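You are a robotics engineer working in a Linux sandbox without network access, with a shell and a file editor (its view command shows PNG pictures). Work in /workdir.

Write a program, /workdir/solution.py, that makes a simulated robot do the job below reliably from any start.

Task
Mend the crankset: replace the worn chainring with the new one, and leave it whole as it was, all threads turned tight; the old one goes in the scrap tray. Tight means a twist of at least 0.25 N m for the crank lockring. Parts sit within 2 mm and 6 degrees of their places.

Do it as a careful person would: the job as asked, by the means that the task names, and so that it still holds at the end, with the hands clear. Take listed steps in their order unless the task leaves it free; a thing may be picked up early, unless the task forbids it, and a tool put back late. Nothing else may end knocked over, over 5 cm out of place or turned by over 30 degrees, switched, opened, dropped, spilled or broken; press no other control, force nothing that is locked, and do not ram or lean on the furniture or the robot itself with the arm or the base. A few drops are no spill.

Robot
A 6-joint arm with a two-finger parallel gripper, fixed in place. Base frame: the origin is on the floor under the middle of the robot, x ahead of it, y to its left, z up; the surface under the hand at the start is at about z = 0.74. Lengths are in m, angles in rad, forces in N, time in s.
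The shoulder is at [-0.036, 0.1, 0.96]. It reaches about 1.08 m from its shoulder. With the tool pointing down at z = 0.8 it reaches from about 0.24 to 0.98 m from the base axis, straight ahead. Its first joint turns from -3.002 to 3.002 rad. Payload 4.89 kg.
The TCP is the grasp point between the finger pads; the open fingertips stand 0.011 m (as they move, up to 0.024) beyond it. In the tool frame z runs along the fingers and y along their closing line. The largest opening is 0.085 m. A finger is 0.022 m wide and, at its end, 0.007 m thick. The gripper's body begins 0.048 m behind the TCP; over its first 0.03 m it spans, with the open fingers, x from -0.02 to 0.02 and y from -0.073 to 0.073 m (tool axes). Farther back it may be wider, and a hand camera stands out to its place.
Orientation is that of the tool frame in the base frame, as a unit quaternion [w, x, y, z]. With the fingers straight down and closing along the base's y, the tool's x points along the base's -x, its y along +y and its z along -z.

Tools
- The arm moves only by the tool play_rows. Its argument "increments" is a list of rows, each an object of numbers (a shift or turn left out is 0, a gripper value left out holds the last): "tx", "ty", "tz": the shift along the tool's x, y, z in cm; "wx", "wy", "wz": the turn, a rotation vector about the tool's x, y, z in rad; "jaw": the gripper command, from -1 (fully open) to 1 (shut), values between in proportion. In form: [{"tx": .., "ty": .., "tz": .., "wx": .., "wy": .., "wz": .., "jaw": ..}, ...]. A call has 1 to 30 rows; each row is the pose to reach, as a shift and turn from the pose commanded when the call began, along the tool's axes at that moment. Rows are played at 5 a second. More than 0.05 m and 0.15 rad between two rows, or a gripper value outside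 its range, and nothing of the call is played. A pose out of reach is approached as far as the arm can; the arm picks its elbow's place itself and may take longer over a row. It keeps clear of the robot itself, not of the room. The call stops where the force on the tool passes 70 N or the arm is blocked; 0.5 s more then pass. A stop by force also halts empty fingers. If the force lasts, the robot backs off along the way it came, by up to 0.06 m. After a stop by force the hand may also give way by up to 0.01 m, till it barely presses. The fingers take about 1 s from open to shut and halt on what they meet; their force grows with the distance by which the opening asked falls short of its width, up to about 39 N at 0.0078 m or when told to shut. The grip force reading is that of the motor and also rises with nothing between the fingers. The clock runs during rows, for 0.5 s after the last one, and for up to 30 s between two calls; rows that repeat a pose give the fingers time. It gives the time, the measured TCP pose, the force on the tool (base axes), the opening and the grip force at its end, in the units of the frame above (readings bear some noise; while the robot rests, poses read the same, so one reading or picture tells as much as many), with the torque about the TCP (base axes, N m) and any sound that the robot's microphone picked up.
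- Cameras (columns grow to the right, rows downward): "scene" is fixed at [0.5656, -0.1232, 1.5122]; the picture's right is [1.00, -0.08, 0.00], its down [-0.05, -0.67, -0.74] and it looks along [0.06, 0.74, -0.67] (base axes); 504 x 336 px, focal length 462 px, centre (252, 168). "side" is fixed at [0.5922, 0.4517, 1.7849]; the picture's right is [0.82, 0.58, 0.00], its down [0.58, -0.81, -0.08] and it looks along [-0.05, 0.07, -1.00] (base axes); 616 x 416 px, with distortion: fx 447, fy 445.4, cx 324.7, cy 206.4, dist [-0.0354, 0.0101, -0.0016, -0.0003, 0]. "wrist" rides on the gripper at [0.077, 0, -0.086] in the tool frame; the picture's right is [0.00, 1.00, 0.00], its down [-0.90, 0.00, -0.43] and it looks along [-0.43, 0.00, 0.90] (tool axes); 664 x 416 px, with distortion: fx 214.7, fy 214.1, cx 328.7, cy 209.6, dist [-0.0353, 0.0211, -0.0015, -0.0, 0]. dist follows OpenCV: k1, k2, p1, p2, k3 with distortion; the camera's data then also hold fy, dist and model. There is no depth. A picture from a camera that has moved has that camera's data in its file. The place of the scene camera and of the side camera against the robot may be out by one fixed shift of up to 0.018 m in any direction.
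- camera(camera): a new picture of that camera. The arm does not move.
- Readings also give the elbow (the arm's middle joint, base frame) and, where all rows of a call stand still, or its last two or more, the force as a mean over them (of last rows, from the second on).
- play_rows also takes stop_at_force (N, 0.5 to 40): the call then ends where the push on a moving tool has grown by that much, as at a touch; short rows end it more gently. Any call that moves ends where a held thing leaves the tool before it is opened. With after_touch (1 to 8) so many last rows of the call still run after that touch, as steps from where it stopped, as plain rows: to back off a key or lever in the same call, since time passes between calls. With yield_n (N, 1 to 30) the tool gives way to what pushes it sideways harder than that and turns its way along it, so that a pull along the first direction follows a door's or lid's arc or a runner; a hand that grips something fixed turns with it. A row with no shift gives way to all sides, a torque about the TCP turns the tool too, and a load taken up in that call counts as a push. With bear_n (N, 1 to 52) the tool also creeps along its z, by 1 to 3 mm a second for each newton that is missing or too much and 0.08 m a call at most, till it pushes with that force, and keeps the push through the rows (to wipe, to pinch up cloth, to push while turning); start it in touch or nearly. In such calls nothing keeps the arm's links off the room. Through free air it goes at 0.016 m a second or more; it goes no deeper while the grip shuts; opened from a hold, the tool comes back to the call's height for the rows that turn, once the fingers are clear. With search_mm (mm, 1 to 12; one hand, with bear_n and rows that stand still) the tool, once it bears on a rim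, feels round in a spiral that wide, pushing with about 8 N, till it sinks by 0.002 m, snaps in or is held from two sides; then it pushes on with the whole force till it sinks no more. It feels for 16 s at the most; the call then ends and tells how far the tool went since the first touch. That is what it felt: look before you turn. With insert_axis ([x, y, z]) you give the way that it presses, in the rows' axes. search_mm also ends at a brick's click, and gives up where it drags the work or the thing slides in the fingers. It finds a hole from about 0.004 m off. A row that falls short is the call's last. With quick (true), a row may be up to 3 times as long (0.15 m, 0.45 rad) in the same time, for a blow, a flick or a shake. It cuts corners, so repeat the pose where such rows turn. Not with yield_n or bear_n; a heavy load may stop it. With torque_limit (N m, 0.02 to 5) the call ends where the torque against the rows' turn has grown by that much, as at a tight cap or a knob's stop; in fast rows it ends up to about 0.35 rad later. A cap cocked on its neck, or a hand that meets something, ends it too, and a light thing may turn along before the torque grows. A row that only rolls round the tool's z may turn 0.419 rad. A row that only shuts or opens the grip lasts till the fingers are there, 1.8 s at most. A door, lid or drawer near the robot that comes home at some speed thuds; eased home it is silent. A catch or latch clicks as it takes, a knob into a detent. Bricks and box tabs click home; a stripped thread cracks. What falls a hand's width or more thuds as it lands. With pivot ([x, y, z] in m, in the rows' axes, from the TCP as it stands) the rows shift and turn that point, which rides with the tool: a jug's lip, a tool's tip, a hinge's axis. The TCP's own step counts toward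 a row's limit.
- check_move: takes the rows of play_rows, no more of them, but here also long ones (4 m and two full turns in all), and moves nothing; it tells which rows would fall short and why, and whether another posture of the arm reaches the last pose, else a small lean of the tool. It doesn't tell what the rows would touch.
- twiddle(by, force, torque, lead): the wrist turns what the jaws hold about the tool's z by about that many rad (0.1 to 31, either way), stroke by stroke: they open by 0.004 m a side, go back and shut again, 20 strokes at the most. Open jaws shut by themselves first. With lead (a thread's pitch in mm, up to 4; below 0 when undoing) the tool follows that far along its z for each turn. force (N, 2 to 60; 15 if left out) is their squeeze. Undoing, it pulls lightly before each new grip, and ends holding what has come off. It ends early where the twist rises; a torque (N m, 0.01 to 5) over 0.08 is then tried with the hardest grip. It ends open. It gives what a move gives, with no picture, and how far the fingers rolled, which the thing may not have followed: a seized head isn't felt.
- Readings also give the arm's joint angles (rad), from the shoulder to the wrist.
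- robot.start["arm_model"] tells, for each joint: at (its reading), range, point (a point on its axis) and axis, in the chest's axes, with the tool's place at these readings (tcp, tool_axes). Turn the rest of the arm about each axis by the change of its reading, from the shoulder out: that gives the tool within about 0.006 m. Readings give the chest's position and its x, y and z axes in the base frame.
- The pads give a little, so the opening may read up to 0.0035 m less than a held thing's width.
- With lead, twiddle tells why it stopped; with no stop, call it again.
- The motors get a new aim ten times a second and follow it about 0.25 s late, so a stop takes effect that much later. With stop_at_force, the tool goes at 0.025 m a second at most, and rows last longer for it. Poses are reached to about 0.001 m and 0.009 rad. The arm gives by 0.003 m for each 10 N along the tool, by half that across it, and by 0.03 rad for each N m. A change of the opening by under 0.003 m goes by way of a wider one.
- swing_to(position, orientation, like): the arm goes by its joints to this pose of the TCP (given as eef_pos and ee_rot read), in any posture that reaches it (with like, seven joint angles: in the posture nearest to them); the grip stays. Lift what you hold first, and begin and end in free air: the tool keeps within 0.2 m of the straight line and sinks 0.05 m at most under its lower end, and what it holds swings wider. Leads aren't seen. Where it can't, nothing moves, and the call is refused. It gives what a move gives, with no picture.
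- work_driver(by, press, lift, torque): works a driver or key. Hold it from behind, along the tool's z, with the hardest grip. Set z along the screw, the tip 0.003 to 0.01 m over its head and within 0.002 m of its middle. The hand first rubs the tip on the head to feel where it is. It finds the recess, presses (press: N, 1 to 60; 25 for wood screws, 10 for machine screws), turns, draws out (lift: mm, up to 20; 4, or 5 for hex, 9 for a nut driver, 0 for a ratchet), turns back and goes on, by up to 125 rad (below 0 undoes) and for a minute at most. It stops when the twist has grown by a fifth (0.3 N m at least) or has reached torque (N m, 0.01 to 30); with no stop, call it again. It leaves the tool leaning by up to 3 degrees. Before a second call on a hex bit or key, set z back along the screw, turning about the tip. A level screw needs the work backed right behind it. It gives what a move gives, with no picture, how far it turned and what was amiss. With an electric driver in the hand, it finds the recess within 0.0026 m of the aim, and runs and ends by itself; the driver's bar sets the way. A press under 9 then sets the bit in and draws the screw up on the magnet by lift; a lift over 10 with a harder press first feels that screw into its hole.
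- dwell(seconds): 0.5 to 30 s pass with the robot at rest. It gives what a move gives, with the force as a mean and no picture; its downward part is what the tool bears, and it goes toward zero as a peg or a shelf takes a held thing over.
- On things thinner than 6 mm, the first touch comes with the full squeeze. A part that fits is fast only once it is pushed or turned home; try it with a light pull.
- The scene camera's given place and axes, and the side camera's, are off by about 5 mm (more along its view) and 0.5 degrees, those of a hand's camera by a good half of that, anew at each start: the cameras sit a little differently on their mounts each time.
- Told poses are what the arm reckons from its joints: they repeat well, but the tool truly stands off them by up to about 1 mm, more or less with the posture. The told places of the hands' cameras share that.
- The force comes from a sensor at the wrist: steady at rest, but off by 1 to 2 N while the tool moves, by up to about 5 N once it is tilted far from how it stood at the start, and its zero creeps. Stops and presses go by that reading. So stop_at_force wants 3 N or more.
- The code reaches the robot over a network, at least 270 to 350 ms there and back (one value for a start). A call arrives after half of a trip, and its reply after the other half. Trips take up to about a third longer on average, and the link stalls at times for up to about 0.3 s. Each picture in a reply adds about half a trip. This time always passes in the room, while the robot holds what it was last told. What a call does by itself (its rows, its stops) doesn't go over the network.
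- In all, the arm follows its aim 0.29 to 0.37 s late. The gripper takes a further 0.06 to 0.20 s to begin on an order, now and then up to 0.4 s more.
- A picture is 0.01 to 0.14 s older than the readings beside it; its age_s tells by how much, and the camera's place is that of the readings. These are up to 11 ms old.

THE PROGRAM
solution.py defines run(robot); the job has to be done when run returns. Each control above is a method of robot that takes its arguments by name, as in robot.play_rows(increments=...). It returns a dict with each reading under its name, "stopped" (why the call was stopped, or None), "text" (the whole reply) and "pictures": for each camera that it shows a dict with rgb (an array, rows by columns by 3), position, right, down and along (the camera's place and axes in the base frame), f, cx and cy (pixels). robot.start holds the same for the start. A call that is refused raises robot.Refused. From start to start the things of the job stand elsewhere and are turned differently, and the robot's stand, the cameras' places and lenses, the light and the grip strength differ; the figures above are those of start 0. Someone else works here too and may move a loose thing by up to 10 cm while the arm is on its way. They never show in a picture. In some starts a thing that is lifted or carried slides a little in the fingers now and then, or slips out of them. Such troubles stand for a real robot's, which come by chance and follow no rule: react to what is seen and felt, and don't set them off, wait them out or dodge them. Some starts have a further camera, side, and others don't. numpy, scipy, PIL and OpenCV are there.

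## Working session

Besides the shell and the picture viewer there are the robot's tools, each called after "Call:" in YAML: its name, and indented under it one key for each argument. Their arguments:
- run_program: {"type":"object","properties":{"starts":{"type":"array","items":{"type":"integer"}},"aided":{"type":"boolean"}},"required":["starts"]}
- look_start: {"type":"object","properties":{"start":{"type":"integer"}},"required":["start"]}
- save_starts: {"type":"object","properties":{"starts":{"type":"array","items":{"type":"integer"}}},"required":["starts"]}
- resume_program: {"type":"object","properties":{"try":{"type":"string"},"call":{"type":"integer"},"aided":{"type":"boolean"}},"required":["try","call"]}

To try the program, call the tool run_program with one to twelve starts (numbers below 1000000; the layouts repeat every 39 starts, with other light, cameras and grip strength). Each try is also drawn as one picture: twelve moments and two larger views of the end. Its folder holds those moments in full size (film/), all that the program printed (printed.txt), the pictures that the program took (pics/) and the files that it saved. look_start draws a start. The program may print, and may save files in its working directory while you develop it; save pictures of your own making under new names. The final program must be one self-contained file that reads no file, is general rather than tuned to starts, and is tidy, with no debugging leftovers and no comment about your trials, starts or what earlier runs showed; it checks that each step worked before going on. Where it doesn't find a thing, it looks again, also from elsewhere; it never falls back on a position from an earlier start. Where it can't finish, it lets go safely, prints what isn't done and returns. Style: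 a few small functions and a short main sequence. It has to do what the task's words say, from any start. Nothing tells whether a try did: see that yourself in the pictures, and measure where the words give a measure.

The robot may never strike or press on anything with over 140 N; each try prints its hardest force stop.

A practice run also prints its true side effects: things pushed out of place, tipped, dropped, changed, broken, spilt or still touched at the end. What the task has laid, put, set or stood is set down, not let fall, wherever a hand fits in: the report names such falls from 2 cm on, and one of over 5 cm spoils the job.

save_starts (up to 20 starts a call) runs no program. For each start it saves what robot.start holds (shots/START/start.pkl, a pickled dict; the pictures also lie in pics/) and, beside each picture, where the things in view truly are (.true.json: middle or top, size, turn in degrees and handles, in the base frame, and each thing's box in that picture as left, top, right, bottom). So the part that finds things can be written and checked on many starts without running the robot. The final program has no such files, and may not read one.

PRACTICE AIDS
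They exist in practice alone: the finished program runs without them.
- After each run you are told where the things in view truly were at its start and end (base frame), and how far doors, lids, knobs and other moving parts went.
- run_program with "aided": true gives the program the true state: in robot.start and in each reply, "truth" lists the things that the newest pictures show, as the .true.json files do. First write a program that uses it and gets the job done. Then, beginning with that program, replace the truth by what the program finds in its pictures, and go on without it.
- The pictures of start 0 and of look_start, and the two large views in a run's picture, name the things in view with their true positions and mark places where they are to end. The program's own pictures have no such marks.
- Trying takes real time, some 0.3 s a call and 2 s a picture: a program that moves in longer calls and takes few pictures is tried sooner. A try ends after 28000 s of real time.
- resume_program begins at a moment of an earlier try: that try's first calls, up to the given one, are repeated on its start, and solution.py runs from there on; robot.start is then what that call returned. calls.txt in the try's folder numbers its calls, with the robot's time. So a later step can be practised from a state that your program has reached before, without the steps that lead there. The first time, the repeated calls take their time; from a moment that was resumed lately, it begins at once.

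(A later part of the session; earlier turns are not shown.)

```bash
cd /workdir; grep -v "search\|shot\|EXTRA" runs/013_start48/log.txt | sed "s/{'stops so.*/STOP/" | cut -c1-200 | awk '/scrap_worn/{f=1} f' | head -110
```

```text
 203.2 scrap_worn_chainring () = None 
 209.0    #124 14 {'tx': 28.36, 'ty': -38.74, 'tz': -3.06, 'wz': 0.58} -> [0.5947, 0.3873, 0.9323] F [-0.2, 1.2, 0.3] T 0.0 w 0.0852 0.0 j -0.162  
 211.8    #127 3 {'tx': -3.8, 'ty': 1.24, 'tz': 7.56, 'wz': -0.02} -> [0.6197, 0.4186, 0.8566] F [-0.5, 1.3, 0.7] T 0.02 w 0.0852 0.2 j -0.145  
 211.8 confirm (new chainring, <[614.7 419.1 789.7] h70.7 t[-0.1 -0.3]>, 0.0000) = <[614.7 418.5 789.7] h-19.3 t[ 0.1 -0. ]> TRUE [0.614, 0.418, 0.789] -19.0 0
 211.8 find (new chainring) = <[614.7 418.5 789.7] h-19.3 t[ 0.1 -0. ]> TRUE [0.614, 0.418, 0.789] -19.0 0
 211.8 on_splines (<[614.7 418.5 789.7] h-19.3 t[ 0.1 -0. ]>) = False 
 215.2    #131 6 {'tx': 0.41, 'ty': 0.25, 'tz': 1.03, 'wz': -0.64} -> [0.6147, 0.4185, 0.846] F [-0.2, 0.4, 0.3] T 0.0 w 0.0852 0.0 j -0.785  
 216.6    #132 1 {'jaw': -0.65} -> [0.6146, 0.4185, 0.8459] F [-0.3, 0.6, 0.5] T 0.0 w 0.0704 0.2 j -0.784  
 218.7    #133 5 {'tz': 2.23} -> [0.6148, 0.4185, 0.8233] F [-0.1, 0.7, 0.7] T 0.01 w 0.0704 0.1 j -0.784  
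 221.8    #135 8 {'tx': 0.04, 'ty': 0.05, 'tz': 2.23} -> [0.6139, 0.4183, 0.8012] F [-0.7, 0.3, 0.7] T 0.0 w 0.0704 0.0 j -0.784  
 224.2    #136 1 {'jaw': 1.0} -> [0.614, 0.4184, 0.8015] F [-0.6, 0.5, 0.8] T 0.01 w 0.06 39.7 j -0.784  
 224.2 pick (new chainring, <[614.7 418.5 789.7] h-19.3 t[ 0.1 -0. ]>, <[509.3 693.4 799.4] h-45.0 t[0. 0.]>, 0) = None hold <[ 0.1 -0.2 12.2] h-89.8 t[-0.  -0.3]> <[614.2 418.3 789.3] h-19.3 t[ 0.1 -
 227.6    #137 12 {'tz': -4.56} -> [0.6141, 0.4178, 0.8467] F [0.0, 0.4, -1.1] T 0.0 w 0.06 39.1 j -0.785  
 227.6 see_hold () = None hold <[ 0.1  0.2 12.4] h-90.1 t[-0.1 -1. ]> <[613.9 417.8 834.3] h-19.0 t[ 0.8 -0.2]> TRUE [0.614, 0.418, 0.834] -19.0 0
 232.3    #139 15 {'tx': -22.57, 'ty': 18.94, 'wx': 0.02, 'wz': 0.45} -> [0.5104, 0.6932, 0.8477] F [0.0, 0.2, -0.7] T 0.0 w 0.06 39.6 j 0.056  
 232.3 see_hold () = None hold <[-0.   0.2 12.6] h-89.7 t[-0.4 -0.1]> <[510.5 693.3 835.1] h-45.6 t[-0.7  0.5]> TRUE [0.511, 0.693, 0.835] -45.0 1
 234.8    #141 4 {'tx': 0.09, 'ty': 0.11, 'tz': 1.57, 'wx': -0.02} -> [0.5093, 0.6936, 0.8319] F [-0.7, 0.8, -0.4] T -0.01 w 0.06 39.4 j 0.044  
 234.8 see_hold () = None hold <[ 0.   0.2 12.6] h-89.7 t[-0.4 -0. ]> <[509.2 693.8 819.3] h-45.1 t[ 0.2 -0. ]> TRUE [0.51, 0.693, 0.819] -45.0 0
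 237.0    #143 2 {'tz': 0.4} -> [0.5086, 0.693, 0.8279] F [-0.3, 0.5, -0.2] T -0.01 w 0.06 39.5 j 0.044  
 240.0    #144 10 {'tx': -0.02, 'ty': -0.02, 'tz': 1.9} -> [0.5093, 0.6932, 0.8124] F [0.1, 1.3, 1.1] T 0.01 w 0.06 40.2 j 0.044 in row 10: the force on the tool changed by as much  
 240.0 see_hold () = None hold <[ 0.1  0.1 12.5] h-89.5 t[-0.4  0.4]> <[509.2 693.3 799.9] h-45.3 t[-0.2  0.4]> TRUE [0.51, 0.693, 0.8] -45.0 0
 240.0 lower (<[509.3 693.4 799.4] h-45.0 t[0. 0.]>, 0.0160) = 0.0005 hold <[ 0.1  0.1 12.5] h-89.5 t[-0.4  0.4]> <[509.2 693.3 799.9] h-45.3 t[-0.2  0.4]> TRUE [0.51, 0.693, 0.8] -45.0 0
 242.3    #146 1 {'jaw': -0.65} -> [0.5093, 0.6932, 0.8123] F [-0.4, 1.1, 0.2] T 0.01 w 0.0708 0.0 j 0.038  
 244.7    #147 7 {'tx': -0.02, 'tz': -3.4} -> [0.5092, 0.6932, 0.8463] F [0.0, 0.5, 0.0] T 0.0 w 0.0708 0.1 j 0.038  
 246.3    #148 1 {'jaw': -1.0} -> [0.5092, 0.6932, 0.8462] F [0.2, 0.8, 0.0] T 0.01 w 0.0852 0.1 j 0.038  
 248.2    #150 2 {'tx': -0.92, 'ty': -0.14, 'tz': -1.04, 'wz': -0.15} -> [0.516, 0.699, 0.8569] F [-0.8, 0.6, -0.1] T -0.02 w 0.0852 0.2 j -0.106  
 248.2 confirm (new chainring, <[509.2 693.3 799.8] h-45.1 t[0.1 0.1]>) = <[509.4 693.4 800.2] h-44.8 t[ 0. -0.]> TRUE [0.51, 0.693, 0.8] -45.0 0
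 248.2 find (new chainring) = <[509.4 693.4 800.2] h-44.8 t[ 0. -0.]> TRUE [0.51, 0.693, 0.8] -45.0 0
 248.2 on_splines (<[509.4 693.4 800.2] h-44.8 t[ 0. -0.]>) = True 
 248.2 fit_new_chainring () = None 
 251.2    #153 6 {'tx': 18.31, 'ty': -0.6, 'tz': -0.03} -> [0.4135, 0.5479, 0.8569] F [0.0, 0.6, 0.3] T 0.01 w 0.0852 0.2 j -0.145  
 251.2 confirm (crank lockring, <[423.8 567.5 735.7] h-118.0 t[-4.6 -7.2]>) = <[423.9 567.5 736.2] h-118.0 t[-5.1 -7.4]> TRUE [0.421, 0.563, 0.744] -36.0 0
 251.2 find (crank lockring) = <[423.9 567.5 736.2] h-118.0 t[-5.1 -7.4]> TRUE [0.421, 0.563, 0.744] -36.0 0
 254.4    #158 2 {'tx': -1.48, 'ty': 0.3, 'tz': 1.05, 'wy': -0.16} -> [0.4191, 0.5614, 0.847] F [-0.2, 0.3, 0.5] T -0.03 w 0.0852 0.1 j -0.131  
 256.0    #159 1 {'jaw': -0.53} -> [0.4192, 0.5615, 0.847] F [-0.5, 0.5, 0.3] T -0.03 w 0.0652 0.3 j -0.131  
 259.6    #160 13 {'tx': 0.98, 'ty': -0.07, 'tz': 6.42} -> [0.4198, 0.5608, 0.7817] F [0.0, 0.6, 0.1] T 0.0 w 0.0652 0.0 j -0.133  
 259.6 SETBACK #161 the crank lockring is no longer there
 261.8    #162 1 {} -> [0.4198, 0.5608, 0.7817] F [-0.1, 0.8, 0.3] T -0.01 w 0.0652 0.0 j -0.133  
 265.4    #163 13 {'tx': -1.01, 'ty': 0.05, 'tz': -6.39} -> [0.4206, 0.5611, 0.8464] F [-0.1, 0.6, -0.2] T -0.04 w 0.0652 0.0 j -0.133  
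 266.9    #164 1 {'jaw': -1.0} -> [0.4205, 0.5611, 0.8465] F [0.0, 0.6, 0.0] T -0.01 w 0.0852 0.1 j -0.133  
 268.6    #166 2 {'tx': 1.3, 'ty': -0.24, 'tz': -1.26, 'wy': 0.16} -> [0.413, 0.5475, 0.8575] F [0.1, 0.9, 0.1] T 0.01 w 0.0852 0.0 j -0.138  
 268.6 confirm (crank lockring, <[423.9 567.5 736.2] h-118.0 t[-5.1 -7.4]>) = None TRUE [0.385, 0.644, 0.744] -42.0 0
 271.1    #169 3 {'tx': 3.63, 'ty': -0.05, 'tz': -7.47} -> [0.3911, 0.5187, 0.9317] F [-0.1, 1.5, 0.2] T -0.01 w 0.0852 0.0 j -0.147  
 273.9    #172 4 {'tx': -8.31, 'ty': 7.78, 'tz': 7.49, 'wz': -0.11} -> [0.3787, 0.6315, 0.8565] F [-0.1, 0.6, 0.3] T 0.01 w 0.0852 0.0 j -0.122  
 273.9 confirm (crank lockring, <[388.6 654.2 731.7] h-0.1 t[-1.3 -4.4]>, 0.0000) = <[387.9 647.7 735.7] h-0.6 t[-5.7 -9.3]> TRUE [0.385, 0.644, 0.744] -42.0 0
 273.9 find (crank lockring) = <[387.9 647.7 735.7] h-0.6 t[-5.7 -9.3]> TRUE [0.385, 0.644, 0.744] -42.0 0
 280.2    #179 14 {'tx': -0.97, 'ty': 0.05, 'tz': 1.01, 'wx': 0.15, 'wy': -0.15, 'wz': -1.57} -> [0.3835, 0.6399, 0.847] F [-0.2, 0.6, -0.3] T -0.03 w 0.0852 0.0 j -1.698  
 281.9    #180 1 {'jaw': -0.53} -> [0.3831, 0.6406, 0.8467] F [-0.6, 0.5, -0.2] T -0.04 w 0.0652 0.1 j -1.698  
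 285.7    #181 14 {'tx': -0.03, 'ty': 1.25, 'tz': 6.4} -> [0.3836, 0.6405, 0.7816] F [-0.4, 0.4, 0.6] T -0.03 w 0.0652 0.1 j -1.7  
 288.5    #183 6 {'tx': -0.31, 'ty': 0.25, 'tz': 1.69} -> [0.3812, 0.6426, 0.7644] F [-0.4, 0.5, 0.4] T -0.02 w 0.0652 0.1 j -1.695  
 290.7    #184 1 {'jaw': 1.0} -> [0.3808, 0.6427, 0.7655] F [-0.6, -1.6, 3.5] T 0.01 w 0.0112 40.0 j -1.695  
 290.7 SETBACK #184 the crank lockring is not in the fingers
 292.5    #185 1 {} -> [0.3808, 0.6428, 0.7655] F [-0.6, -0.9, 3.4] T -0.01 w 0.0112 39.5 j -1.695  
 293.9    #186 4 {'ty': 0.19, 'tz': 0.98} -> [0.3808, 0.6428, 0.7656] F [-0.3, 0.6, 1.1] T -0.01 w 0.0112 40.2 j -1.695 in row 3: the force on the tool changed by as much a 
 296.1    #187 1 {'jaw': -0.53} -> [0.3808, 0.6429, 0.7652] F [0.1, 0.0, -0.1] T -0.01 w 0.0652 0.1 j -1.695  
 300.6    #188 17 {'tx': 0.02, 'ty': -1.51, 'tz': -7.94} -> [0.3809, 0.6419, 0.8461] F [-0.6, 0.2, -0.1] T -0.02 w 0.0652 0.1 j -1.696  
 302.1    #189 1 {'jaw': -1.0} -> [0.381, 0.6419, 0.8462] F [-0.7, 0.3, -0.1] T -0.03 w 0.0852 0.0 j -1.696  
 306.2    #191 14 {'tx': 0.35, 'ty': 1.31, 'tz': -1.32, 'wx': -0.15, 'wy': 0.15, 'wz': 1.57} -> [0.3762, 0.627, 0.8565] F [-0.4, 0.8, 0.5] T 0.0 w 0.0852 0.0 j -0.126  
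 306.2 confirm (crank lockring, <[383.6 646.5 740.3] h-0.6 t[-5.7 -9.3]>) = <[397.4 669.1 736.4] h-0.3 t[-3.2 -5.7]> TRUE [0.394, 0.664, 0.744] -32.0 0
 306.2 find (crank lockring) = <[397.4 669.1 736.4] h-0.3 t[-3.2 -5.7]> TRUE [0.394, 0.664, 0.744] -32.0 0
 311.8    #200 7 {'tx': -4.15, 'ty': 0.29, 'tz': 1.03, 'wx': 0.04, 'wy': -0.11, 'wz': -0.79} -> [0.3948, 0.6637, 0.8462] F [-0.6, 0.4, 0.1] T -0.02 w 0.0852 0.1 j -0.904  
 313.4    #201 1 {'jaw': -0.53} -> [0.3943, 0.6642, 0.8463] F [-0.3, 0.5, 0.0] T -0.02 w 0.0652 0.0 j -0.902  
 317.1    #202 13 {'tx': 0.49, 'ty': 0.49, 'tz': 6.39} -> [0.3949, 0.6644, 0.7822] F [-0.1, 0.5, 0.4] T -0.01 w 0.0652 0.2 j -0.902  
 320.1    #204 7 {'tx': 0.04, 'ty': 0.39, 'tz': 1.77} -> [0.3924, 0.6652, 0.7645] F [-0.7, 0.5, 0.9] T -0.01 w 0.0652 0.2 j -0.899  
 322.5    #205 1 {'jaw': 1.0} -> [0.3918, 0.6652, 0.7654] F [-2.2, -0.1, 4.1] T -0.05 w 0.0116 40.2 j -0.902  
 322.5 SETBACK #205 the crank lockring is not in the fingers
 324.5    #206 1 {} -> [0.3918, 0.6652, 0.7654] F [-2.2, -0.2, 3.9] T -0.03 w 0.0116 39.7 j -0.902  
 325.9    #207 4 {'tx': 0.08, 'ty': 0.08, 'tz': 0.99} -> [0.3918, 0.6652, 0.7654] F [-0.5, 1.0, 1.6] T -0.01 w 0.0116 39.4 j -0.902 in row 3: the force on the tool changed by as much a 
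 328.0    #208 1 {'jaw': -0.53} -> [0.3862, 0.664, 0.764] F [-15.4, -2.6, -0.8] T -0.09 w 0.0632 0.1 j -0.897  
 332.4    #209 17 {'tx': -0.65, 'ty': -0.68, 'tz': -8.04} -> [0.3922, 0.665, 0.8462] F [-0.1, 0.5, -0.2] T -0.03 w 0.0648 0.0 j -0.902  
 334.0    #210 1 {'jaw': -1.0} -> [0.3922, 0.6651, 0.8463] F [0.1, 0.5, -0.1] T -0.04 w 0.0848 0.0 j -0.902  
 336.9    #212 7 {'tx': 1.38, 'ty': 0.91, 'tz': -1.24, 'wx': -0.05, 'wy': 0.11, 'wz': 0.79} -> [0.3864, 0.6484, 0.8566] F [0.0, 0.6, 0.2] T -0.02 w 0.0852 0.1 j -0.117  
 336.9 confirm (crank lockring, <[393.5 667.3 740.4] h-0.3 t[-3.2 -5.7]>) = <[417.6 676.6 735.9] h-0.4 t[-4.  -5.2]> TRUE [0.414, 0.672, 0.744] -33.0 0
 336.9 find (crank lockring) = <[417.6 676.6 735.9] h-0.4 t[-4.  -5.2]> TRUE [0.414, 0.672, 0.744] -33.0 0
 342.9    #223 7 {'tx': -3.5, 'ty': -1.21, 'tz': 1.03, 'wx': -0.03, 'wy': -0.11, 'wz': 0.8} -> [0.414, 0.6723, 0.8467] F [-0.2, -0.1, 0.0] T -0.02 w 0.0848 0.1 j 0.67  
 344.5    #224 1 {'jaw': -0.53} -> [0.415, 0.673, 0.8465] F [-0.7, 0.4, -0.4] T -0.01 w 0.0648 0.1 j 0.668  
 348.1    #225 13 {'tx': 0.54, 'ty': -0.46, 'tz': 6.41} -> [0.4146, 0.6728, 0.7818] F [-0.8, 1.0, 0.3] T -0.03 w 0.0648 0.0 j 0.675  
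 350.9    #227 6 {'tx': 0.11, 'ty': -0.28, 'tz': 1.7} -> [0.4156, 0.671, 0.7645] F [-0.2, 0.5, 0.2] T -0.02 w 0.0648 0.0 j 0.672  
 352.6    #228 1 {'jaw': 1.0} -> [0.4155, 0.6708, 0.7655] F [-0.4, 0.2, 0.5] T -0.01 w 0.0112 24.9 j 0.672 in row 1: the held thing left the tool; the commande 
 352.6 SETBACK #228 the crank lockring is not in the fingers
 354.4    #229 1 {} -> [0.4155, 0.6709, 0.7657] F [-0.6, 0.3, -0.2] T -0.03 w 0.0112 40.0 j 0.672  
 355.8    #230 4 {'tx': 0.09, 'ty': -0.07, 'tz': 1.02} -> [0.4155, 0.671, 0.7654] F [-0.5, 0.6, 0.1] T -0.03 w 0.0112 39.6 j 0.672 in row 2: the force on the tool changed by as much a 
 357.8    #231 1 {'jaw': -0.53} -> [0.4155, 0.671, 0.7656] F [0.1, 0.8, -0.1] T -0.01 w 0.0656 0.0 j 0.672  
 362.2    #232 17 {'tx': -0.7, 'ty': 0.6, 'tz': -8.05} -> [0.4155, 0.6707, 0.8464] F [-0.5, 0.5, -0.3] T -0.01 w 0.0656 0.1 j 0.672  
 363.8    #233 1 {'jaw': -1.0} -> [0.4155, 0.6708, 0.8466] F [-0.2, 0.7, -0.1] T -0.02 w 0.0852 0.1 j 0.672  
 366.6    #235 7 {'tx': 0.91, 'ty': -1.36, 'tz': -1.23, 'wx': 0.04, 'wy': 0.11, 'wz': -0.78} -> [0.4094, 0.6546, 0.8571] F [-0.1, 0.8, -0.3] T -0.02 w 0.0852 0.1 j -0.12  
 366.6 confirm (crank lockring, <[416.9 673.3 740.5] h-0.4 t[-4.  -5.2]>) = <[413.7 698.4 737.2] h-1.7 t[-0.8 -6.4]> TRUE [0.412, 0.693, 0.744] -38.0 0
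 366.6 find (crank lockring) = <[413.7 698.4 737.2] h-1.7 t[-0.8 -6.4]> TRUE [0.412, 0.693, 0.744] -38.0 0
 373.0    #248 4 {'tx': -3.51, 'ty': 1.71, 'tz': 1.06, 'wx': -0.03, 'wy': -0.11, 'wz': -0.4} -> [0.4126, 0.6939, 0.8465] F [-0.8, 0.1, 0.3] T -0.02 w 0.0852 0.1 j -0.504  
 374.7    #249 1 {'jaw': -0.53} -> [0.4127, 0.6938, 0.8464] F [-0.8, 0.4, 0.5] T -0.01 w 0.0652 0.0 j -0.504  
 378.3    #250 13 {'tx': 0.74, 'ty': -0.04, 'tz': 6.4} -> [0.413, 0.6935, 0.7822] F [-0.4, 0.9, 0.5] T -0.01 w 0.0652 0.0 j -0.504  
 380.8    #252 7 {'tx': 0.11, 'ty': 0.15, 'tz': 1.93} -> [0.4126, 0.6941, 0.7734] F [-0.3, -0.1, 0.3] T 0.0 w 0.0652 0.0 j -0.513 in row 6: the force on the tool changed by as much a 
 380.8 SETBACK #252 the fingers met something beside the crank lockring
 382.6    #253 1 {} -> [0.4129, 0.6941, 0.7737] F [0.1, -0.1, 0.4] T -0.01 w 0.0652 0.0 j -0.513  
 386.8    #254 15 {'tx': -0.84, 'tz': -7.25} -> [0.413, 0.694, 0.8464] F [-0.2, 0.6, 0.1] T 0.0 w 0.0652 0.1 j -0.513  
 388.4    #255 1 {'jaw': -1.0} -> [0.413, 0.694, 0.8464] F [-0.2, 0.7, 0.0] T -0.02 w 0.0852 0.2 j -0.513  
 390.6    #257 4 {'tx': 1.57, 'ty': 0.61, 'tz': -1.23, 'wx': 0.02, 'wy': 0.11, 'wz': 0.39} -> [0.4037, 0.678, 0.8568] F [-0.2, 0.5, 0.0] T 0.01 w 0.0852 0.1 j -0.113  
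 390.6 confirm (crank lockring, <[411.9 697.3 739.8] h-1.7 t[-0.8 -6.4]>) = <[413.7 696.8 737.7] h-2.1 t[-4.4 -8.2]> TRUE [0.412, 0.693, 0.744] -38.0 0
 390.6 find (crank lockring) = <[413.7 696.8 737.7] h-2.1 t[-4.4 -8.2]> TRUE [0.412, 0.693, 0.744] -38.0 0
 397.7    #272 4 {'tx': -1.38, 'ty': 0.1, 'tz': 1.04, 'wx': -0.04, 'wy': -0.16, 'wz': 0.38} -> [0.4106, 0.6904, 0.8464] F [0.4, 0.6, 0.7] T -0.02 w 0.0852 0.1 j 0.264  
 399.3    #273 1 {'jaw': -0.53} -> [0.4105, 0.6905, 0.8465] F [-0.5, 0.6, 0.6] T -0.04 w 0.0652 0.1 j 0.265  
 403.0    #274 13 {'tx': 0.96, 'ty': -0.42, 'tz': 6.39} -> [0.4099, 0.6905, 0.7821] F [-0.2, 0.7, 0.5] T -0.01 w 0.0652 0.0 j 0.265  
 404.9    #276 7 {'tx': -0.14, 'ty': -0.11, 'tz': 2.03} -> [0.4109, 0.6911, 0.7794] F [-0.2, 0.7, 0.7] T -0.02 w 0.0652 0.2 j 0.264 in row 3: the force on the tool changed by as much a 
 404.9 SETBACK #276 the fingers met something beside the crank lockring
 406.8    #277 1 {} -> [0.4109, 0.6911, 0.7795] F [-0.1, 0.9, 0.3] T -0.01 w 0.0652 0.1 j 0.265  
 410.6    #278 14 {'tx': -1.0, 'ty': 0.45, 'tz': -6.61} -> [0.4104, 0.691, 0.8466] F [-0.5, 0.5, -0.2] T -0.03 w 0.0652 0.0 j 0.265  
 412.2    #279 1 {'jaw': -1.0} -> [0.4104, 0.691, 0.8466] F [-0.6, 0.5, -0.3] T -0.04 w 0.0852 0.1 j 0.265  
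 414.4    #281 4 {'tx': 0.92, 'ty': -0.81, 'tz': -1.24, 'wx': 0.04, 'wy': 0.16, 'wz': -0.38} -> [0.4071, 0.6771, 0.8566] F [0.4, 0.4, 0.3] T 0.01 w 0.0852 0.0 j -0.11  
 414.4 confirm (crank lockring, <[415.2 696.6 739.7] h-2.1 t[-4.4 -8.2]>) = <[413.9 697.1 737.7] h-2.1 t[-4.6 -8.4]> TRUE [0.412, 0.693, 0.744] -38.0 0
 414.4 find (crank lockring) = <[413.9 697.1 737.7] h-2.1 t[-4.6 -8.4]> TRUE [0.412, 0.693, 0.744] -38.0 0
```

View /workdir/runs/013_start48/film.png

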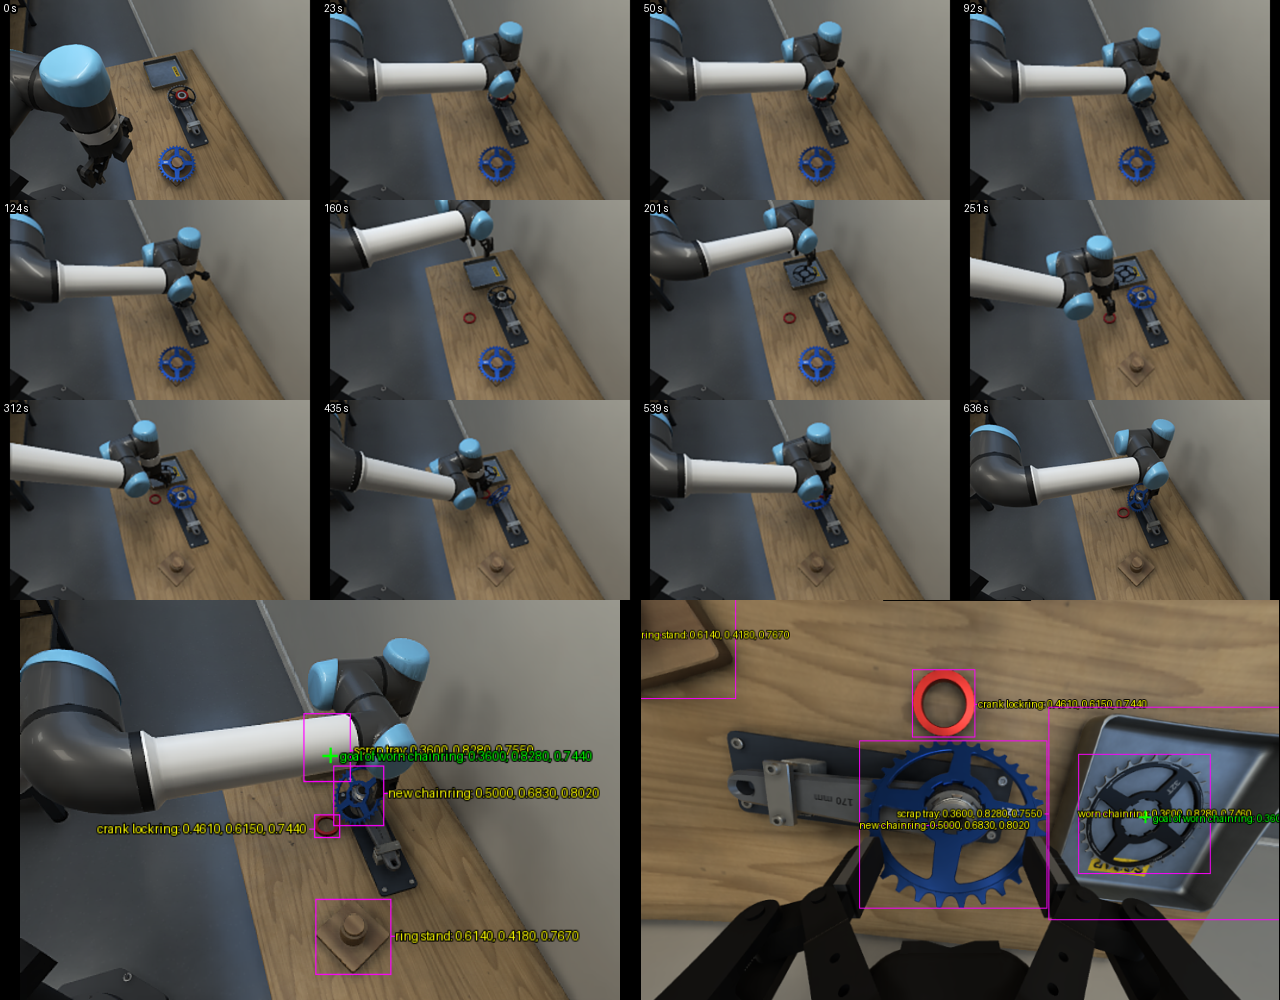

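```bash
cd /workdir; for s in 40 42 44 45 49; do echo == $s; grep -E "see_hold|SETBACK|lower|calibrate|find \(crank|find \(MOU|free_spot|left the" runs/013_start$s/log.txt | sed 's/see_hold () = None//; s/lower (<[^>]*>/lower/' | cut -c1-170 | awk '{k=$0; sub(/^ *[0-9.]+/,"",k); print}' | grep -v "h-8[89]\|h-9[01]\." ; done; grep -n "passed\|70 N" runs/013_start48/log.txt | head -2 | cut -c1-250
```

```text
== 40
   7.0 find (MOUNTED) = <[540.9 584.5 808. ] h0.0 t[-1.6  0.2]> TRUE [0.544, 0.587, 0.806] -45.0 0
  27.6 calibrate (<[ 76.8  -0.4 -86.9] h90.0 t[-24.7   0.1]>, <[541.1 584.7 801.4] h44.9 t[0. 0.]>) = (0.7572, <[ 72.3  -0.6 -87. ] h90.0 t[-24.7   0.1]>, <[544.  587.3 8
  42.7 free_spot () = <[428.9 464.6 744.5] h0.0 t[0. 0.]> 
 125.4  hold <[ 0.1  0.  16.2] h0.1 t[ 3.7 -1.1]> <[544.2 587.2 831. ] h20.6 t[3.2 2.5]> TRUE [0.544, 0.587, 0.83] 119.0 0
 129.7    #71 7 {'wz': 2.8} -> [0.5442, 0.5874, 0.8514] F [-0.2, 0.6, -0.5] T 0.01 w 0.0156 1.1 j -0.162 in row 7: the held thing left the tool; the commande 
 132.5 SETBACK #72 the crank lockring is not in the fingers
 146.6 find (crank lockring) = <[545.1 588.2 810.5] h-0.0 t[-1.3 -2.5]> TRUE [0.546, 0.588, 0.812] -19.0 0
 159.3  hold <[ 2.4  0.1 17. ] h-132.8 t[-1.2  0.8]> <[544.3 587.4 833.9] h-0.1 t[-1.4 -1. ]> TRUE [0.544, 0.587, 0.834] -12.0 0
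 162.9  hold <[ 0.4  0.2 19. ] h-141.4 t[-0.4  1. ]> <[430.3 466.5 828.1] h8.9 t[-0.7 -0.5]> TRUE [0.429, 0.465, 0.83] -12.0 2
 167.7  hold <[ 0.8  0.  18.7] h-141.4 t[-0.1  0.5]> <[428.5 463.8 756.6] h8.4 t[-0.2 -0.6]> TRUE [0.427, 0.463, 0.759] -12.0 2
 172.3  hold <[ 0.9  0.2 18.2] h-141.4 t[1.3 0.9]> <[428.6 464.5 743. ] h8.9 t[-1.4 -0.9]> TRUE [0.428, 0.463, 0.745] -12.0 0
 172.3 lower, 0.0060) = -0.0016 hold <[ 0.9  0.2 18.2] h-141.4 t[1.3 0.9]> <[428.6 464.5 743. ] h8.9 t[-1.4 -0.9]> TRUE [0.428, 0.463, 0.745] -12.0 0
 182.3 find (crank lockring) = <[430.6 466.1 736.9] h8.5 t[-6.1 -6.3]> TRUE [0.428, 0.463, 0.744] -12.0 0
 278.3 find (crank lockring) = <[431.  466.4 736.9] h8.5 t[-6.1 -6.5]> TRUE [0.428, 0.463, 0.744] -12.0 0
 297.7  hold <[ 1.4  0.  18.8] h-141.4 t[-6.1  0.5]> <[429.1 465.2 838.5] h8.8 t[-2.4 -1.7]> TRUE [0.428, 0.464, 0.84] -12.0 0
 301.1  hold <[ 1.5  0.1 19.3] h-141.4 t[-6.3  0.3]> <[544.  587.4 827.1] h8.8 t[ 0.3 -0. ]> TRUE [0.543, 0.586, 0.829] -12.0 3
 303.1  hold <[ 1.5  0.1 19.3] h-149.9 t[-6.1  0.5]> <[544.  587.5 825.2] h17.3 t[-0.4  0.2]> TRUE [0.543, 0.586, 0.827] -12.0 3
 307.8  hold <[ 1.3  0.1 18.9] h-141.4 t[-4.6  1.1]> <[544.7 588.2 809.1] h8.7 t[-1.4 -0.8]> TRUE [0.544, 0.587, 0.81] -10.0 0
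 307.8 lower, 0.0090) = -0.0015 hold <[ 1.3  0.1 18.9] h-141.4 t[-4.6  1.1]> <[544.7 588.2 809.1] h8.7 t[-1.4 -0.8]> TRUE [0.544, 0.587, 0.81] -10.0 0
 314.9 find (crank lockring) = <[545.8 588.8 805.7] h16.8 t[-8.6 -7.9]> TRUE [0.544, 0.587, 0.81] -10.0 0
 426.8 find (MOUNTED) = <[545.5 588.3 803.6] h0.1 t[-0.1 -1.5]> TRUE [0.544, 0.587, 0.806] -26.0 0
 426.8 SETBACK #262 the crankset does not look whole
== 42
   5.9 find (MOUNTED) = <[473.  584.6 809.5] h0.0 t[-1.8  0.4]> TRUE [0.474, 0.587, 0.806] -45.0 0
  26.9 calibrate (<[ 77.2  -0.6 -86.8] h90.0 t[-24.7   0.1]>, <[472.9 584.4 803.3] h45.2 t[0. 0.]>) = (0.7510, <[ 75.3  -0.  -86.4] h90.0 t[-25.    0.2]>, <[473.7 586.9 8
  42.6 free_spot () = <[381.7 470.  744.4] h0.0 t[0. 0.]> 
 122.5  hold <[-0.1  0.  17.3] h0.0 t[ 3.5 -0.2]> <[473.8 586.7 829.7] h24.4 t[3.  1.4]> TRUE [0.474, 0.587, 0.829] 119.0 0
 129.3  hold <[-2.5  0.  20.5] h8.6 t[4.6 1.2]> <[382.8 471.5 826.4] h-137.6 t[-1.9 -0. ]> TRUE [0.381, 0.47, 0.829] -34.0 3
 134.1  hold <[-2.  -0.1 20.2] h8.6 t[ 3.3 -0.1]> <[381.3 469.6 756.7] h-137.5 t[1.6 0.2]> TRUE [0.38, 0.468, 0.759] -34.0 5
 138.6  hold <[-1.8  0.2 19.6] h0.0 t[4.5 0.4]> <[381.3 469.7 742.8] h-129.0 t[-1.2 -0.5]> TRUE [0.38, 0.469, 0.745] -34.0 1
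 138.6 lower, 0.0060) = -0.0016 hold <[-1.8  0.2 19.6] h0.0 t[4.5 0.4]> <[381.3 469.7 742.8] h-129.0 t[-1.2 -0.5]> TRUE [0.38, 0.469, 0.745] -34.0 1
 148.3 find (crank lockring) = <[382.6 471.8 737.4] h-137.7 t[-4.7 -6.3]> TRUE [0.38, 0.469, 0.744] -34.0 0
 249.4 find (crank lockring) = <[383.1 472.  737.4] h-137.7 t[-4.6 -5.5]> TRUE [0.38, 0.469, 0.744] -34.0 0
 258.9 SETBACK #161 the crank lockring is no longer there
 273.6 find (crank lockring) = <[324.6 522.8 737.4] h-0.4 t[-3.8 -7. ]> TRUE [0.323, 0.52, 0.744] -35.0 0
 290.2 SETBACK #184 the crank lockring is not in the fingers
 305.6 find (crank lockring) = <[336.9 542.9 736.6] h-0.4 t[-3.8 -5.3]> TRUE [0.334, 0.538, 0.744] -37.0 0
 321.2    #205 1 {'jaw': 1.0} -> [0.3316, 0.5389, 0.7658] F [-1.8, -1.0, 5.4] T 0.04 w 0.0115 21.6 j -0.929 in row 1: the held thing left the tool; the commande 
 321.2 SETBACK #205 the crank lockring is not in the fingers
 335.2 find (crank lockring) = <[357.5 549.3 737.1] h-0.5 t[-3.4 -4.2]> TRUE [0.354, 0.545, 0.744] -36.0 0
 351.8    #228 1 {'jaw': 1.0} -> [0.3548, 0.5438, 0.7657] F [-0.3, 0.0, 1.6] T 0.02 w 0.0115 34.1 j 0.642 in row 1: the held thing left the tool; the commande 
 351.8 SETBACK #228 the crank lockring is not in the fingers
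 365.7 find (crank lockring) = <[352.9 570.8 736.9] h-0.2 t[-1.9 -6.5]> TRUE [0.351, 0.566, 0.744] -36.0 0
 389.0  hold <[ 1.   0.1 21.4] h-99.6 t[-3.9 -0.7]> <[351.3 568.4 833.3] h-0.1 t[-0.5 -2.8]> TRUE [0.351, 0.566, 0.835] -36.0 0
 406.2 find (crank lockring) = <[475.8 588.5 805.4] h-38.0 t[-7.1 -9.2]> TRUE [0.474, 0.587, 0.81] -64.0 0
 494.8 find (MOUNTED) = <[475.4 588.5 803.4] h0.1 t[ 0.1 -0.7]> TRUE [0.474, 0.587, 0.806] -81.0 0
 494.8 SETBACK #311 the crankset does not look whole
== 44
   7.9 find (MOUNTED) = <[582.1 690.6 806.8] h0.0 t[-1.3  1.5]> TRUE [0.58, 0.693, 0.806] -45.0 0
  28.4 calibrate (<[ 76.2  -0.7 -86.8] h90.0 t[-24.7   0. ]>, <[582.5 691.2 799.3] h44.6 t[0. 0.]>) = (0.6889, <[ 77.    2.6 -86.7] h90.0 t[-24.8   0.1]>, <[579.4 692.9 7
  42.8 free_spot () = <[489.6 573.5 744.4] h0.0 t[0. 0.]> 
 122.1  hold <[ 0.5  0.1 15.7] h0.0 t[2.8 0.2]> <[580.1 693.1 831.3] h24.6 t[2.7 1.2]> TRUE [0.58, 0.693, 0.829] 118.0 0
 128.9  hold <[-4.  -0.2 22.8] h-0.0 t[7.9 0.3]> <[491.7 576.6 824.1] h-130.6 t[-3.4 -4. ]> TRUE [0.489, 0.574, 0.83] -37.0 3
 133.3  hold <[-2.2 -0.1 20.3] h-8.6 t[2.8 0.5]> <[489.3 572.5 758.8] h-122.0 t[3.4 3.9]> TRUE [0.488, 0.571, 0.762] -37.0 8
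 137.6  hold <[-2.1  0.  19.7] h-8.7 t[3.7 0.2]> <[489.8 573.1 742.4] h-121.9 t[-0.7 -0.9]> TRUE [0.489, 0.572, 0.745] -37.0 1
 137.6 lower, 0.0060) = -0.0020 hold <[-2.1  0.  19.7] h-8.7 t[3.7 0.2]> <[489.8 573.1 742.4] h-121.9 t[-0.7 -0.9]> TRUE [0.489, 0.572, 0.745] -37.0 1
 147.1 find (crank lockring) = <[491.8 575.1 735.7] h-122.0 t[-4.9 -7.7]> TRUE [0.489, 0.572, 0.744] -37.0 0
 246.5 find (crank lockring) = <[491.6 574.9 736. ] h-122.0 t[-3.  -4.9]> TRUE [0.489, 0.572, 0.744] -37.0 0
 265.2  hold <[ 1.4 -0.2 21.6] h-8.3 t[-2.2  2.4]> <[490.  573.6 832.3] h-122.1 t[-3.1 -1.7]> TRUE [0.488, 0.572, 0.834] -37.0 0
 268.4  hold <[ 2.5 -0.3 20.8] h-8.3 t[-3.1  1.5]> <[578.9 691.5 825.8] h-121.7 t[ 1.1 -0.1]> TRUE [0.578, 0.691, 0.827] -36.0 3
 270.2  hold <[ 2.1 -0.2 21.4] h-8.3 t[-2.8  1.9]> <[580.  693.4 824.4] h-121.6 t[-0.3  0.3]> TRUE [0.579, 0.693, 0.826] -36.0 3
 274.6  hold <[ 2.1 -0.2 20.5] h0.3 t[-2.7  1.2]> <[580.2 693.4 809.6] h-130.2 t[ 0.3 -0.7]> TRUE [0.58, 0.693, 0.81] -35.0 0
 274.6 lower, 0.0090) = -0.0009 hold <[ 2.1 -0.2 20.5] h0.3 t[-2.7  1.2]> <[580.2 693.4 809.6] h-130.2 t[ 0.3 -0.7]> TRUE [0.58, 0.693, 0.81] -35.0 0
 281.9 find (crank lockring) = <[580.8 694.2 807.4] h-121.4 t[-8.3 -9.4]> TRUE [0.58, 0.693, 0.81] -35.0 0
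 389.4 find (MOUNTED) = <[580.5 694.  805. ] h0.0 t[2.5 0.2]> TRUE [0.58, 0.693, 0.806] -51.0 0
== 45
   5.8 find (MOUNTED) = <[437.1 693.2 800. ] h0.0 t[-1.7  2.3]> TRUE [0.438, 0.693, 0.806] -45.0 0
  25.7 calibrate (<[ 75.4  -0.3 -86.5] h90.1 t[-24.7  -0.2]>, <[437.4 693.9 792.1] h45.0 t[0. 0.]>) = (0.6861, <[ 76.   -2.1 -86.3] h90.1 t[-24.9  -0.1]>, <[438.8 692.7 7
  38.8 free_spot () = <[347.8 554.5 744.3] h0.0 t[0. 0.]> 
 117.6  hold <[-0.1 -0.2 16.4] h0.0 t[ 4.1 -0.8]> <[438.6 692.7 830.4] h31.9 t[3.2 2.9]> TRUE [0.438, 0.693, 0.829] 119.0 0
 124.7  hold <[-2.6  0.2 20.9] h-8.5 t[1.1 0.1]> <[348.8 556.5 825.1] h-113.8 t[0.8 2.8]> TRUE [0.347, 0.555, 0.829] -36.0 4
 129.1  hold <[-1.8  0.2 20.1] h-17.1 t[2.2 0.5]> <[346.8 553.8 757.6] h-104.6 t[-0.6 -0.7]> TRUE [0.346, 0.552, 0.761] -35.0 1
 133.0  hold <[-1.9  0.2 19.3] h-25.7 t[2.2 0.7]> <[348.3 554.3 742.8] h-96.5 t[-0.3  0.3]> TRUE [0.347, 0.553, 0.745] -36.0 1
 133.0 lower, 0.0060) = -0.0015 hold <[-1.9  0.2 19.3] h-25.7 t[2.2 0.7]> <[348.3 554.3 742.8] h-96.5 t[-0.3  0.3]> TRUE [0.347, 0.553, 0.745] -36.0 1
 143.0 find (crank lockring) = <[350.1 555.9 735.8] h-105.0 t[-3.2 -5. ]> TRUE [0.347, 0.553, 0.744] -35.0 0
 236.3 find (crank lockring) = <[350.3 556.1 735.9] h-105.0 t[-3.  -4.6]> TRUE [0.347, 0.553, 0.744] -35.0 0
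 254.6  hold <[-1.1  0.1 25.9] h-8.4 t[2.6 1.3]> <[350.6 556.9 827.4] h-113.6 t[-5.5 -6.2]> TRUE [0.348, 0.553, 0.833] -36.0 0
 259.1  hold <[ 2.  -0.  21.3] h-8.4 t[-4.9 -0.8]> <[437.4 690.3 825.7] h-113.9 t[5.9 5. ]> TRUE [0.436, 0.69, 0.827] -36.0 8
 261.1  hold <[ 1.1  0.3 22.7] h-8.4 t[-2.6  0.2]> <[438.5 694.  823.7] h-114.0 t[-2.2 -1.2]> TRUE [0.437, 0.692, 0.826] -36.0 1
 265.4  hold <[-0.5 -0.2 23.6] h-8.4 t[ 2.3 -1.8]> <[440.1 694.7 807. ] h-114.0 t[-1.  -5.2]> TRUE [0.438, 0.693, 0.813] -39.0 0
 265.4 lower, 0.0090) = -0.0032 hold <[-0.5 -0.2 23.6] h-8.4 t[ 2.3 -1.8]> <[440.1 694.7 807. ] h-114.0 t[-1.  -5.2]> TRUE [0.438, 0.693, 0.813] -39.0 0
 272.3 find (crank lockring) = <[440.  694.6 806.5] h-113.6 t[ -9.6 -11. ]> TRUE [0.438, 0.693, 0.81] -39.0 0
 376.9 find (MOUNTED) = <[439.4 694.  805.1] h0.1 t[2.2 1.3]> TRUE [0.438, 0.693, 0.806] -70.0 0
== 49
   7.3 find (MOUNTED) = <[543.9 658.9 801.1] h0.0 t[-1.3  1.1]> TRUE [0.544, 0.658, 0.806] -45.0 0
  28.1 calibrate (<[ 75.8   0.5 -86.8] h90.0 t[-24.6  -0. ]>, <[543.8 659.  794.6] h44.6 t[0. 0.]>) = (0.7409, <[ 78.2  -1.7 -86.1] h90.0 t[-25.1  -0.1]>, <[544.8 656.7 7
  42.3 free_spot () = <[439.4 536.9 743.6] h0.0 t[0. 0.]> 
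 125.8  hold <[ 0.5 -0.  16.3] h8.6 t[ 2.6 -0.4]> <[545.  657.  829.8] h15.8 t[2.3 1.7]> TRUE [0.544, 0.658, 0.83] 118.0 0
 133.0  hold <[-2.   0.2 20.3] h8.6 t[3.2 0.6]> <[441.1 537.5 825.3] h-137.9 t[-1.1  0. ]> TRUE [0.44, 0.537, 0.829] -35.0 3
 137.5  hold <[-1.5  0.1 19.6] h8.5 t[2.6 0.3]> <[439.1 537.4 756.5] h-137.8 t[0.7 0. ]> TRUE [0.438, 0.537, 0.759] -35.0 3
 141.9  hold <[-1.6  0.2 19.6] h8.5 t[5.1 1. ]> <[439.5 537.6 741.7] h-137.9 t[-1.9 -1.5]> TRUE [0.438, 0.537, 0.745] -35.0 1
 141.9 lower, 0.0060) = -0.0019 hold <[-1.6  0.2 19.6] h8.5 t[5.1 1. ]> <[439.5 537.6 741.7] h-137.9 t[-1.9 -1.5]> TRUE [0.438, 0.537, 0.745] -35.0 1
 151.8 find (crank lockring) = <[441.4 538.9 736.6] h-137.9 t[-5.  -5.2]> TRUE [0.438, 0.537, 0.744] -35.0 0
 228.1  hold <[ 0.1 -0.  12.7] h179.9 t[ 0.2 -0.7]> <[791.4 413.3 833.9] h-7.8 t[ 0.2 -0.2]> TRUE [0.792, 0.414, 0.834] -8.0 0
 233.4  hold <[ 0.  -0.1 12.8] h180.0 t[ 0.3 -0.3]> <[544.7 655.5 833.8] h-44.9 t[0.1 0.4]> TRUE [0.544, 0.656, 0.835] -45.0 0
 235.7  hold <[ 0.1 -0.1 12.7] h-180.0 t[ 0.3 -0.2]> <[544.5 657.  819.2] h-45.4 t[ 0.2 -0. ]> TRUE [0.544, 0.657, 0.82] -45.0 0
 241.0  hold <[ 0.  -0.1 12.4] h-180.0 t[ 0.9 -0.2]> <[544.7 656.7 800. ] h-45.4 t[-0.6  0.3]> TRUE [0.544, 0.657, 0.8] -45.0 1
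 241.0 lower, 0.0160) = 0.0008 hold <[ 0.  -0.1 12.4] h-180.0 t[ 0.9 -0.2]> <[544.7 656.7 800. ] h-45.4 t[-0.6  0.3]> TRUE [0.544, 0.657, 0.8] -45.0 1
 254.7 find (crank lockring) = <[441.8 538.9 736.9] h-137.9 t[-4.8 -6.2]> TRUE [0.438, 0.537, 0.744] -35.0 0
 274.3  hold <[ 1.8  0.1 18.7] h-0.2 t[-5.6  1.1]> <[439.4 537.4 836.7] h-129.3 t[-2.  -1.1]> TRUE [0.438, 0.537, 0.838] -35.0 0
 277.6  hold <[ 1.3  0.  20.1] h-0.2 t[-5.2  0.4]> <[544.6 657.3 826.2] h-129.2 t[ 0.1 -0.9]> TRUE [0.543, 0.656, 0.829] -35.0 2
 279.5  hold <[ 1.7  0.  19.5] h8.4 t[-5.5  0.8]> <[544.4 656.3 824.4] h-138.3 t[-0.   0.7]> TRUE [0.543, 0.656, 0.827] -36.0 3
 284.0  hold <[ 1.2  0.1 19.9] h8.4 t[-3.7  0.8]> <[546.1 658.2 807.6] h-137.9 t[-1.3 -1.5]> TRUE [0.544, 0.658, 0.81] -35.0 0
 284.0 lower, 0.0090) = -0.0020 hold <[ 1.2  0.1 19.9] h8.4 t[-3.7  0.8]> <[546.1 658.2 807.6] h-137.9 t[-1.3 -1.5]> TRUE [0.544, 0.658, 0.81] -35.0 0
 292.0 find (crank lockring) = <[546.4 658.6 804.8] h-138.0 t[-7.1 -8.5]> TRUE [0.544, 0.658, 0.81] -35.0 0
 386.2 find (MOUNTED) = <[545.8 658.3 803.1] h0.1 t[0.1 0.1]> TRUE [0.544, 0.658, 0.806] -53.0 0
 386.2 SETBACK #222 the crankset does not look whole
310: 433.3    #303 1 {'jaw': 1.0} -> [0.4083, 0.6937, 0.7667] F [-0.3, 0.2, 0.3] T -0.02 w 0.04 0.0 j -1.3 in row 1: the force on the tool passed its limit at  {'stops so far': '1, the hardest at 70 N'}
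311: 433.3 EXTRA {'stops so far': '1, the hardest at 70 N'}
```

```bash
cd /workdir; for s in 40 42 44 45 49; do echo == $s; awk '/start_lockring/{f=1} f' runs/013_start$s/log.txt | grep -E "'wz': 5.6| 1 \{\} " | sed -E 's/.*-> \[[^,]*, [^,]*, ([0-9.]*)\].* T ([-0-9.]*) w [0-9.]* ([0-9.]*) j ([-0-9.]*).*/(\1 \2 \3 \4)/' | tr '\n' ' '; echo; done
```

```text
== 40
(0.8277 0.04 12.2 2.801) (0.8267 0.04 9.3 2.806) (0.825 0.03 11.1 2.806) (0.8242 0.04 11.6 2.798) (0.8242 -0.16 9.8 0.014) (0.8245 0.16 30.9 -0.995) (0.8245 0.19 30.9 -0.979) (0.8245 0.18 30.2 -0.965) (0.8245 0.2 30.9 -0.951) (0.8245 0.24 30.7 -0.932) (0.8245 0.26 30.8 -0.922) (0.8245 0.27 30.2 -0.904) (0.8245 0.26 30.6 -0.894) (0.8245 0.28 30.8 -0.876) (0.8245 0.32 30.2 -0.862) (0.8245 0.32 30.3 -0.846) (0.8245 0.35 30.6 -0.829) (0.8245 0.37 30.4 -0.817) (0.8245 0.38 30.7 -0.801) (0.8245 0.41 30.3 -0.791) (0.8245 0.43 29.9 -0.775) (0.8245 0.39 29.9 -0.761) (0.8245 0.48 30.5 -0.745) (0.8598 -0.02 0.0 -0.122) (0.8597 -0.01 0.2 -0.122) 
== 42
(0.8272 0.06 13.5 2.81) (0.8268 0.07 12.3 2.801) (0.8258 0.06 12.6 2.796) (0.8247 0.06 11.9 2.801) (0.8235 -0.3 14.9 0.143) (0.8246 0.46 33.2 -0.998) (0.8629 0.01 0.1 -0.129) (0.8628 0.01 0.0 -0.129) 
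== 44
(0.8272 0.05 10.7 2.801) (0.8269 0.06 8.3 2.805) (0.8249 0.06 9.2 2.798) (0.824 0.01 9.7 2.798) (0.8242 -0.17 8.4 0.007) (0.8236 0.22 25.9 -0.988) (0.8236 0.22 26.3 -0.974) (0.8236 0.23 26.7 -0.963) (0.8236 0.26 26.1 -0.941) (0.8236 0.28 26.1 -0.932) (0.8236 0.3 26.6 -0.916) (0.8236 0.3 26.6 -0.906) (0.8236 0.34 26.6 -0.887) (0.8236 0.36 26.1 -0.873) (0.8236 0.38 26.5 -0.859) (0.8236 0.37 26.4 -0.843) (0.8236 0.41 26.3 -0.831) (0.8236 0.37 25.9 -0.815) (0.8236 0.44 26.7 -0.801) (0.8236 0.43 27.0 -0.785) (0.8236 0.47 26.1 -0.773) 
== 45
(0.8274 0.04 8.6 2.803) (0.8265 0.04 8.9 2.8) (0.8259 0.02 8.1 2.803) (0.8237 -0.02 7.9 2.803) (0.8229 -0.21 9.3 0.438) (0.8244 0.23 30.1 -0.998) (0.8244 0.27 29.6 -0.983) (0.8244 0.25 29.6 -0.972) (0.8244 0.29 30.2 -0.953) (0.8244 0.32 29.6 -0.939) (0.8244 0.33 29.6 -0.925) (0.8244 0.36 30.0 -0.909) (0.8244 0.35 30.0 -0.894) (0.8244 0.35 29.6 -0.881) (0.8244 0.37 29.5 -0.866) (0.8244 0.41 30.4 -0.85) (0.8244 0.39 29.8 -0.834) (0.8244 0.4 29.8 -0.82) (0.8244 0.45 30.0 -0.81) 
== 49
(0.8272 0.07 12.8 2.798) (0.826 0.06 13.0 2.806) (0.8247 0.05 14.2 2.805) (0.824 0.05 15.2 2.803) (0.823 -0.2 15.2 0.12) (0.8237 0.3 32.9 -0.997) (0.8237 0.51 33.1 -0.984) (0.8539 0.02 0.0 -0.113) (0.8539 0.01 0.1 -0.113) 
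```

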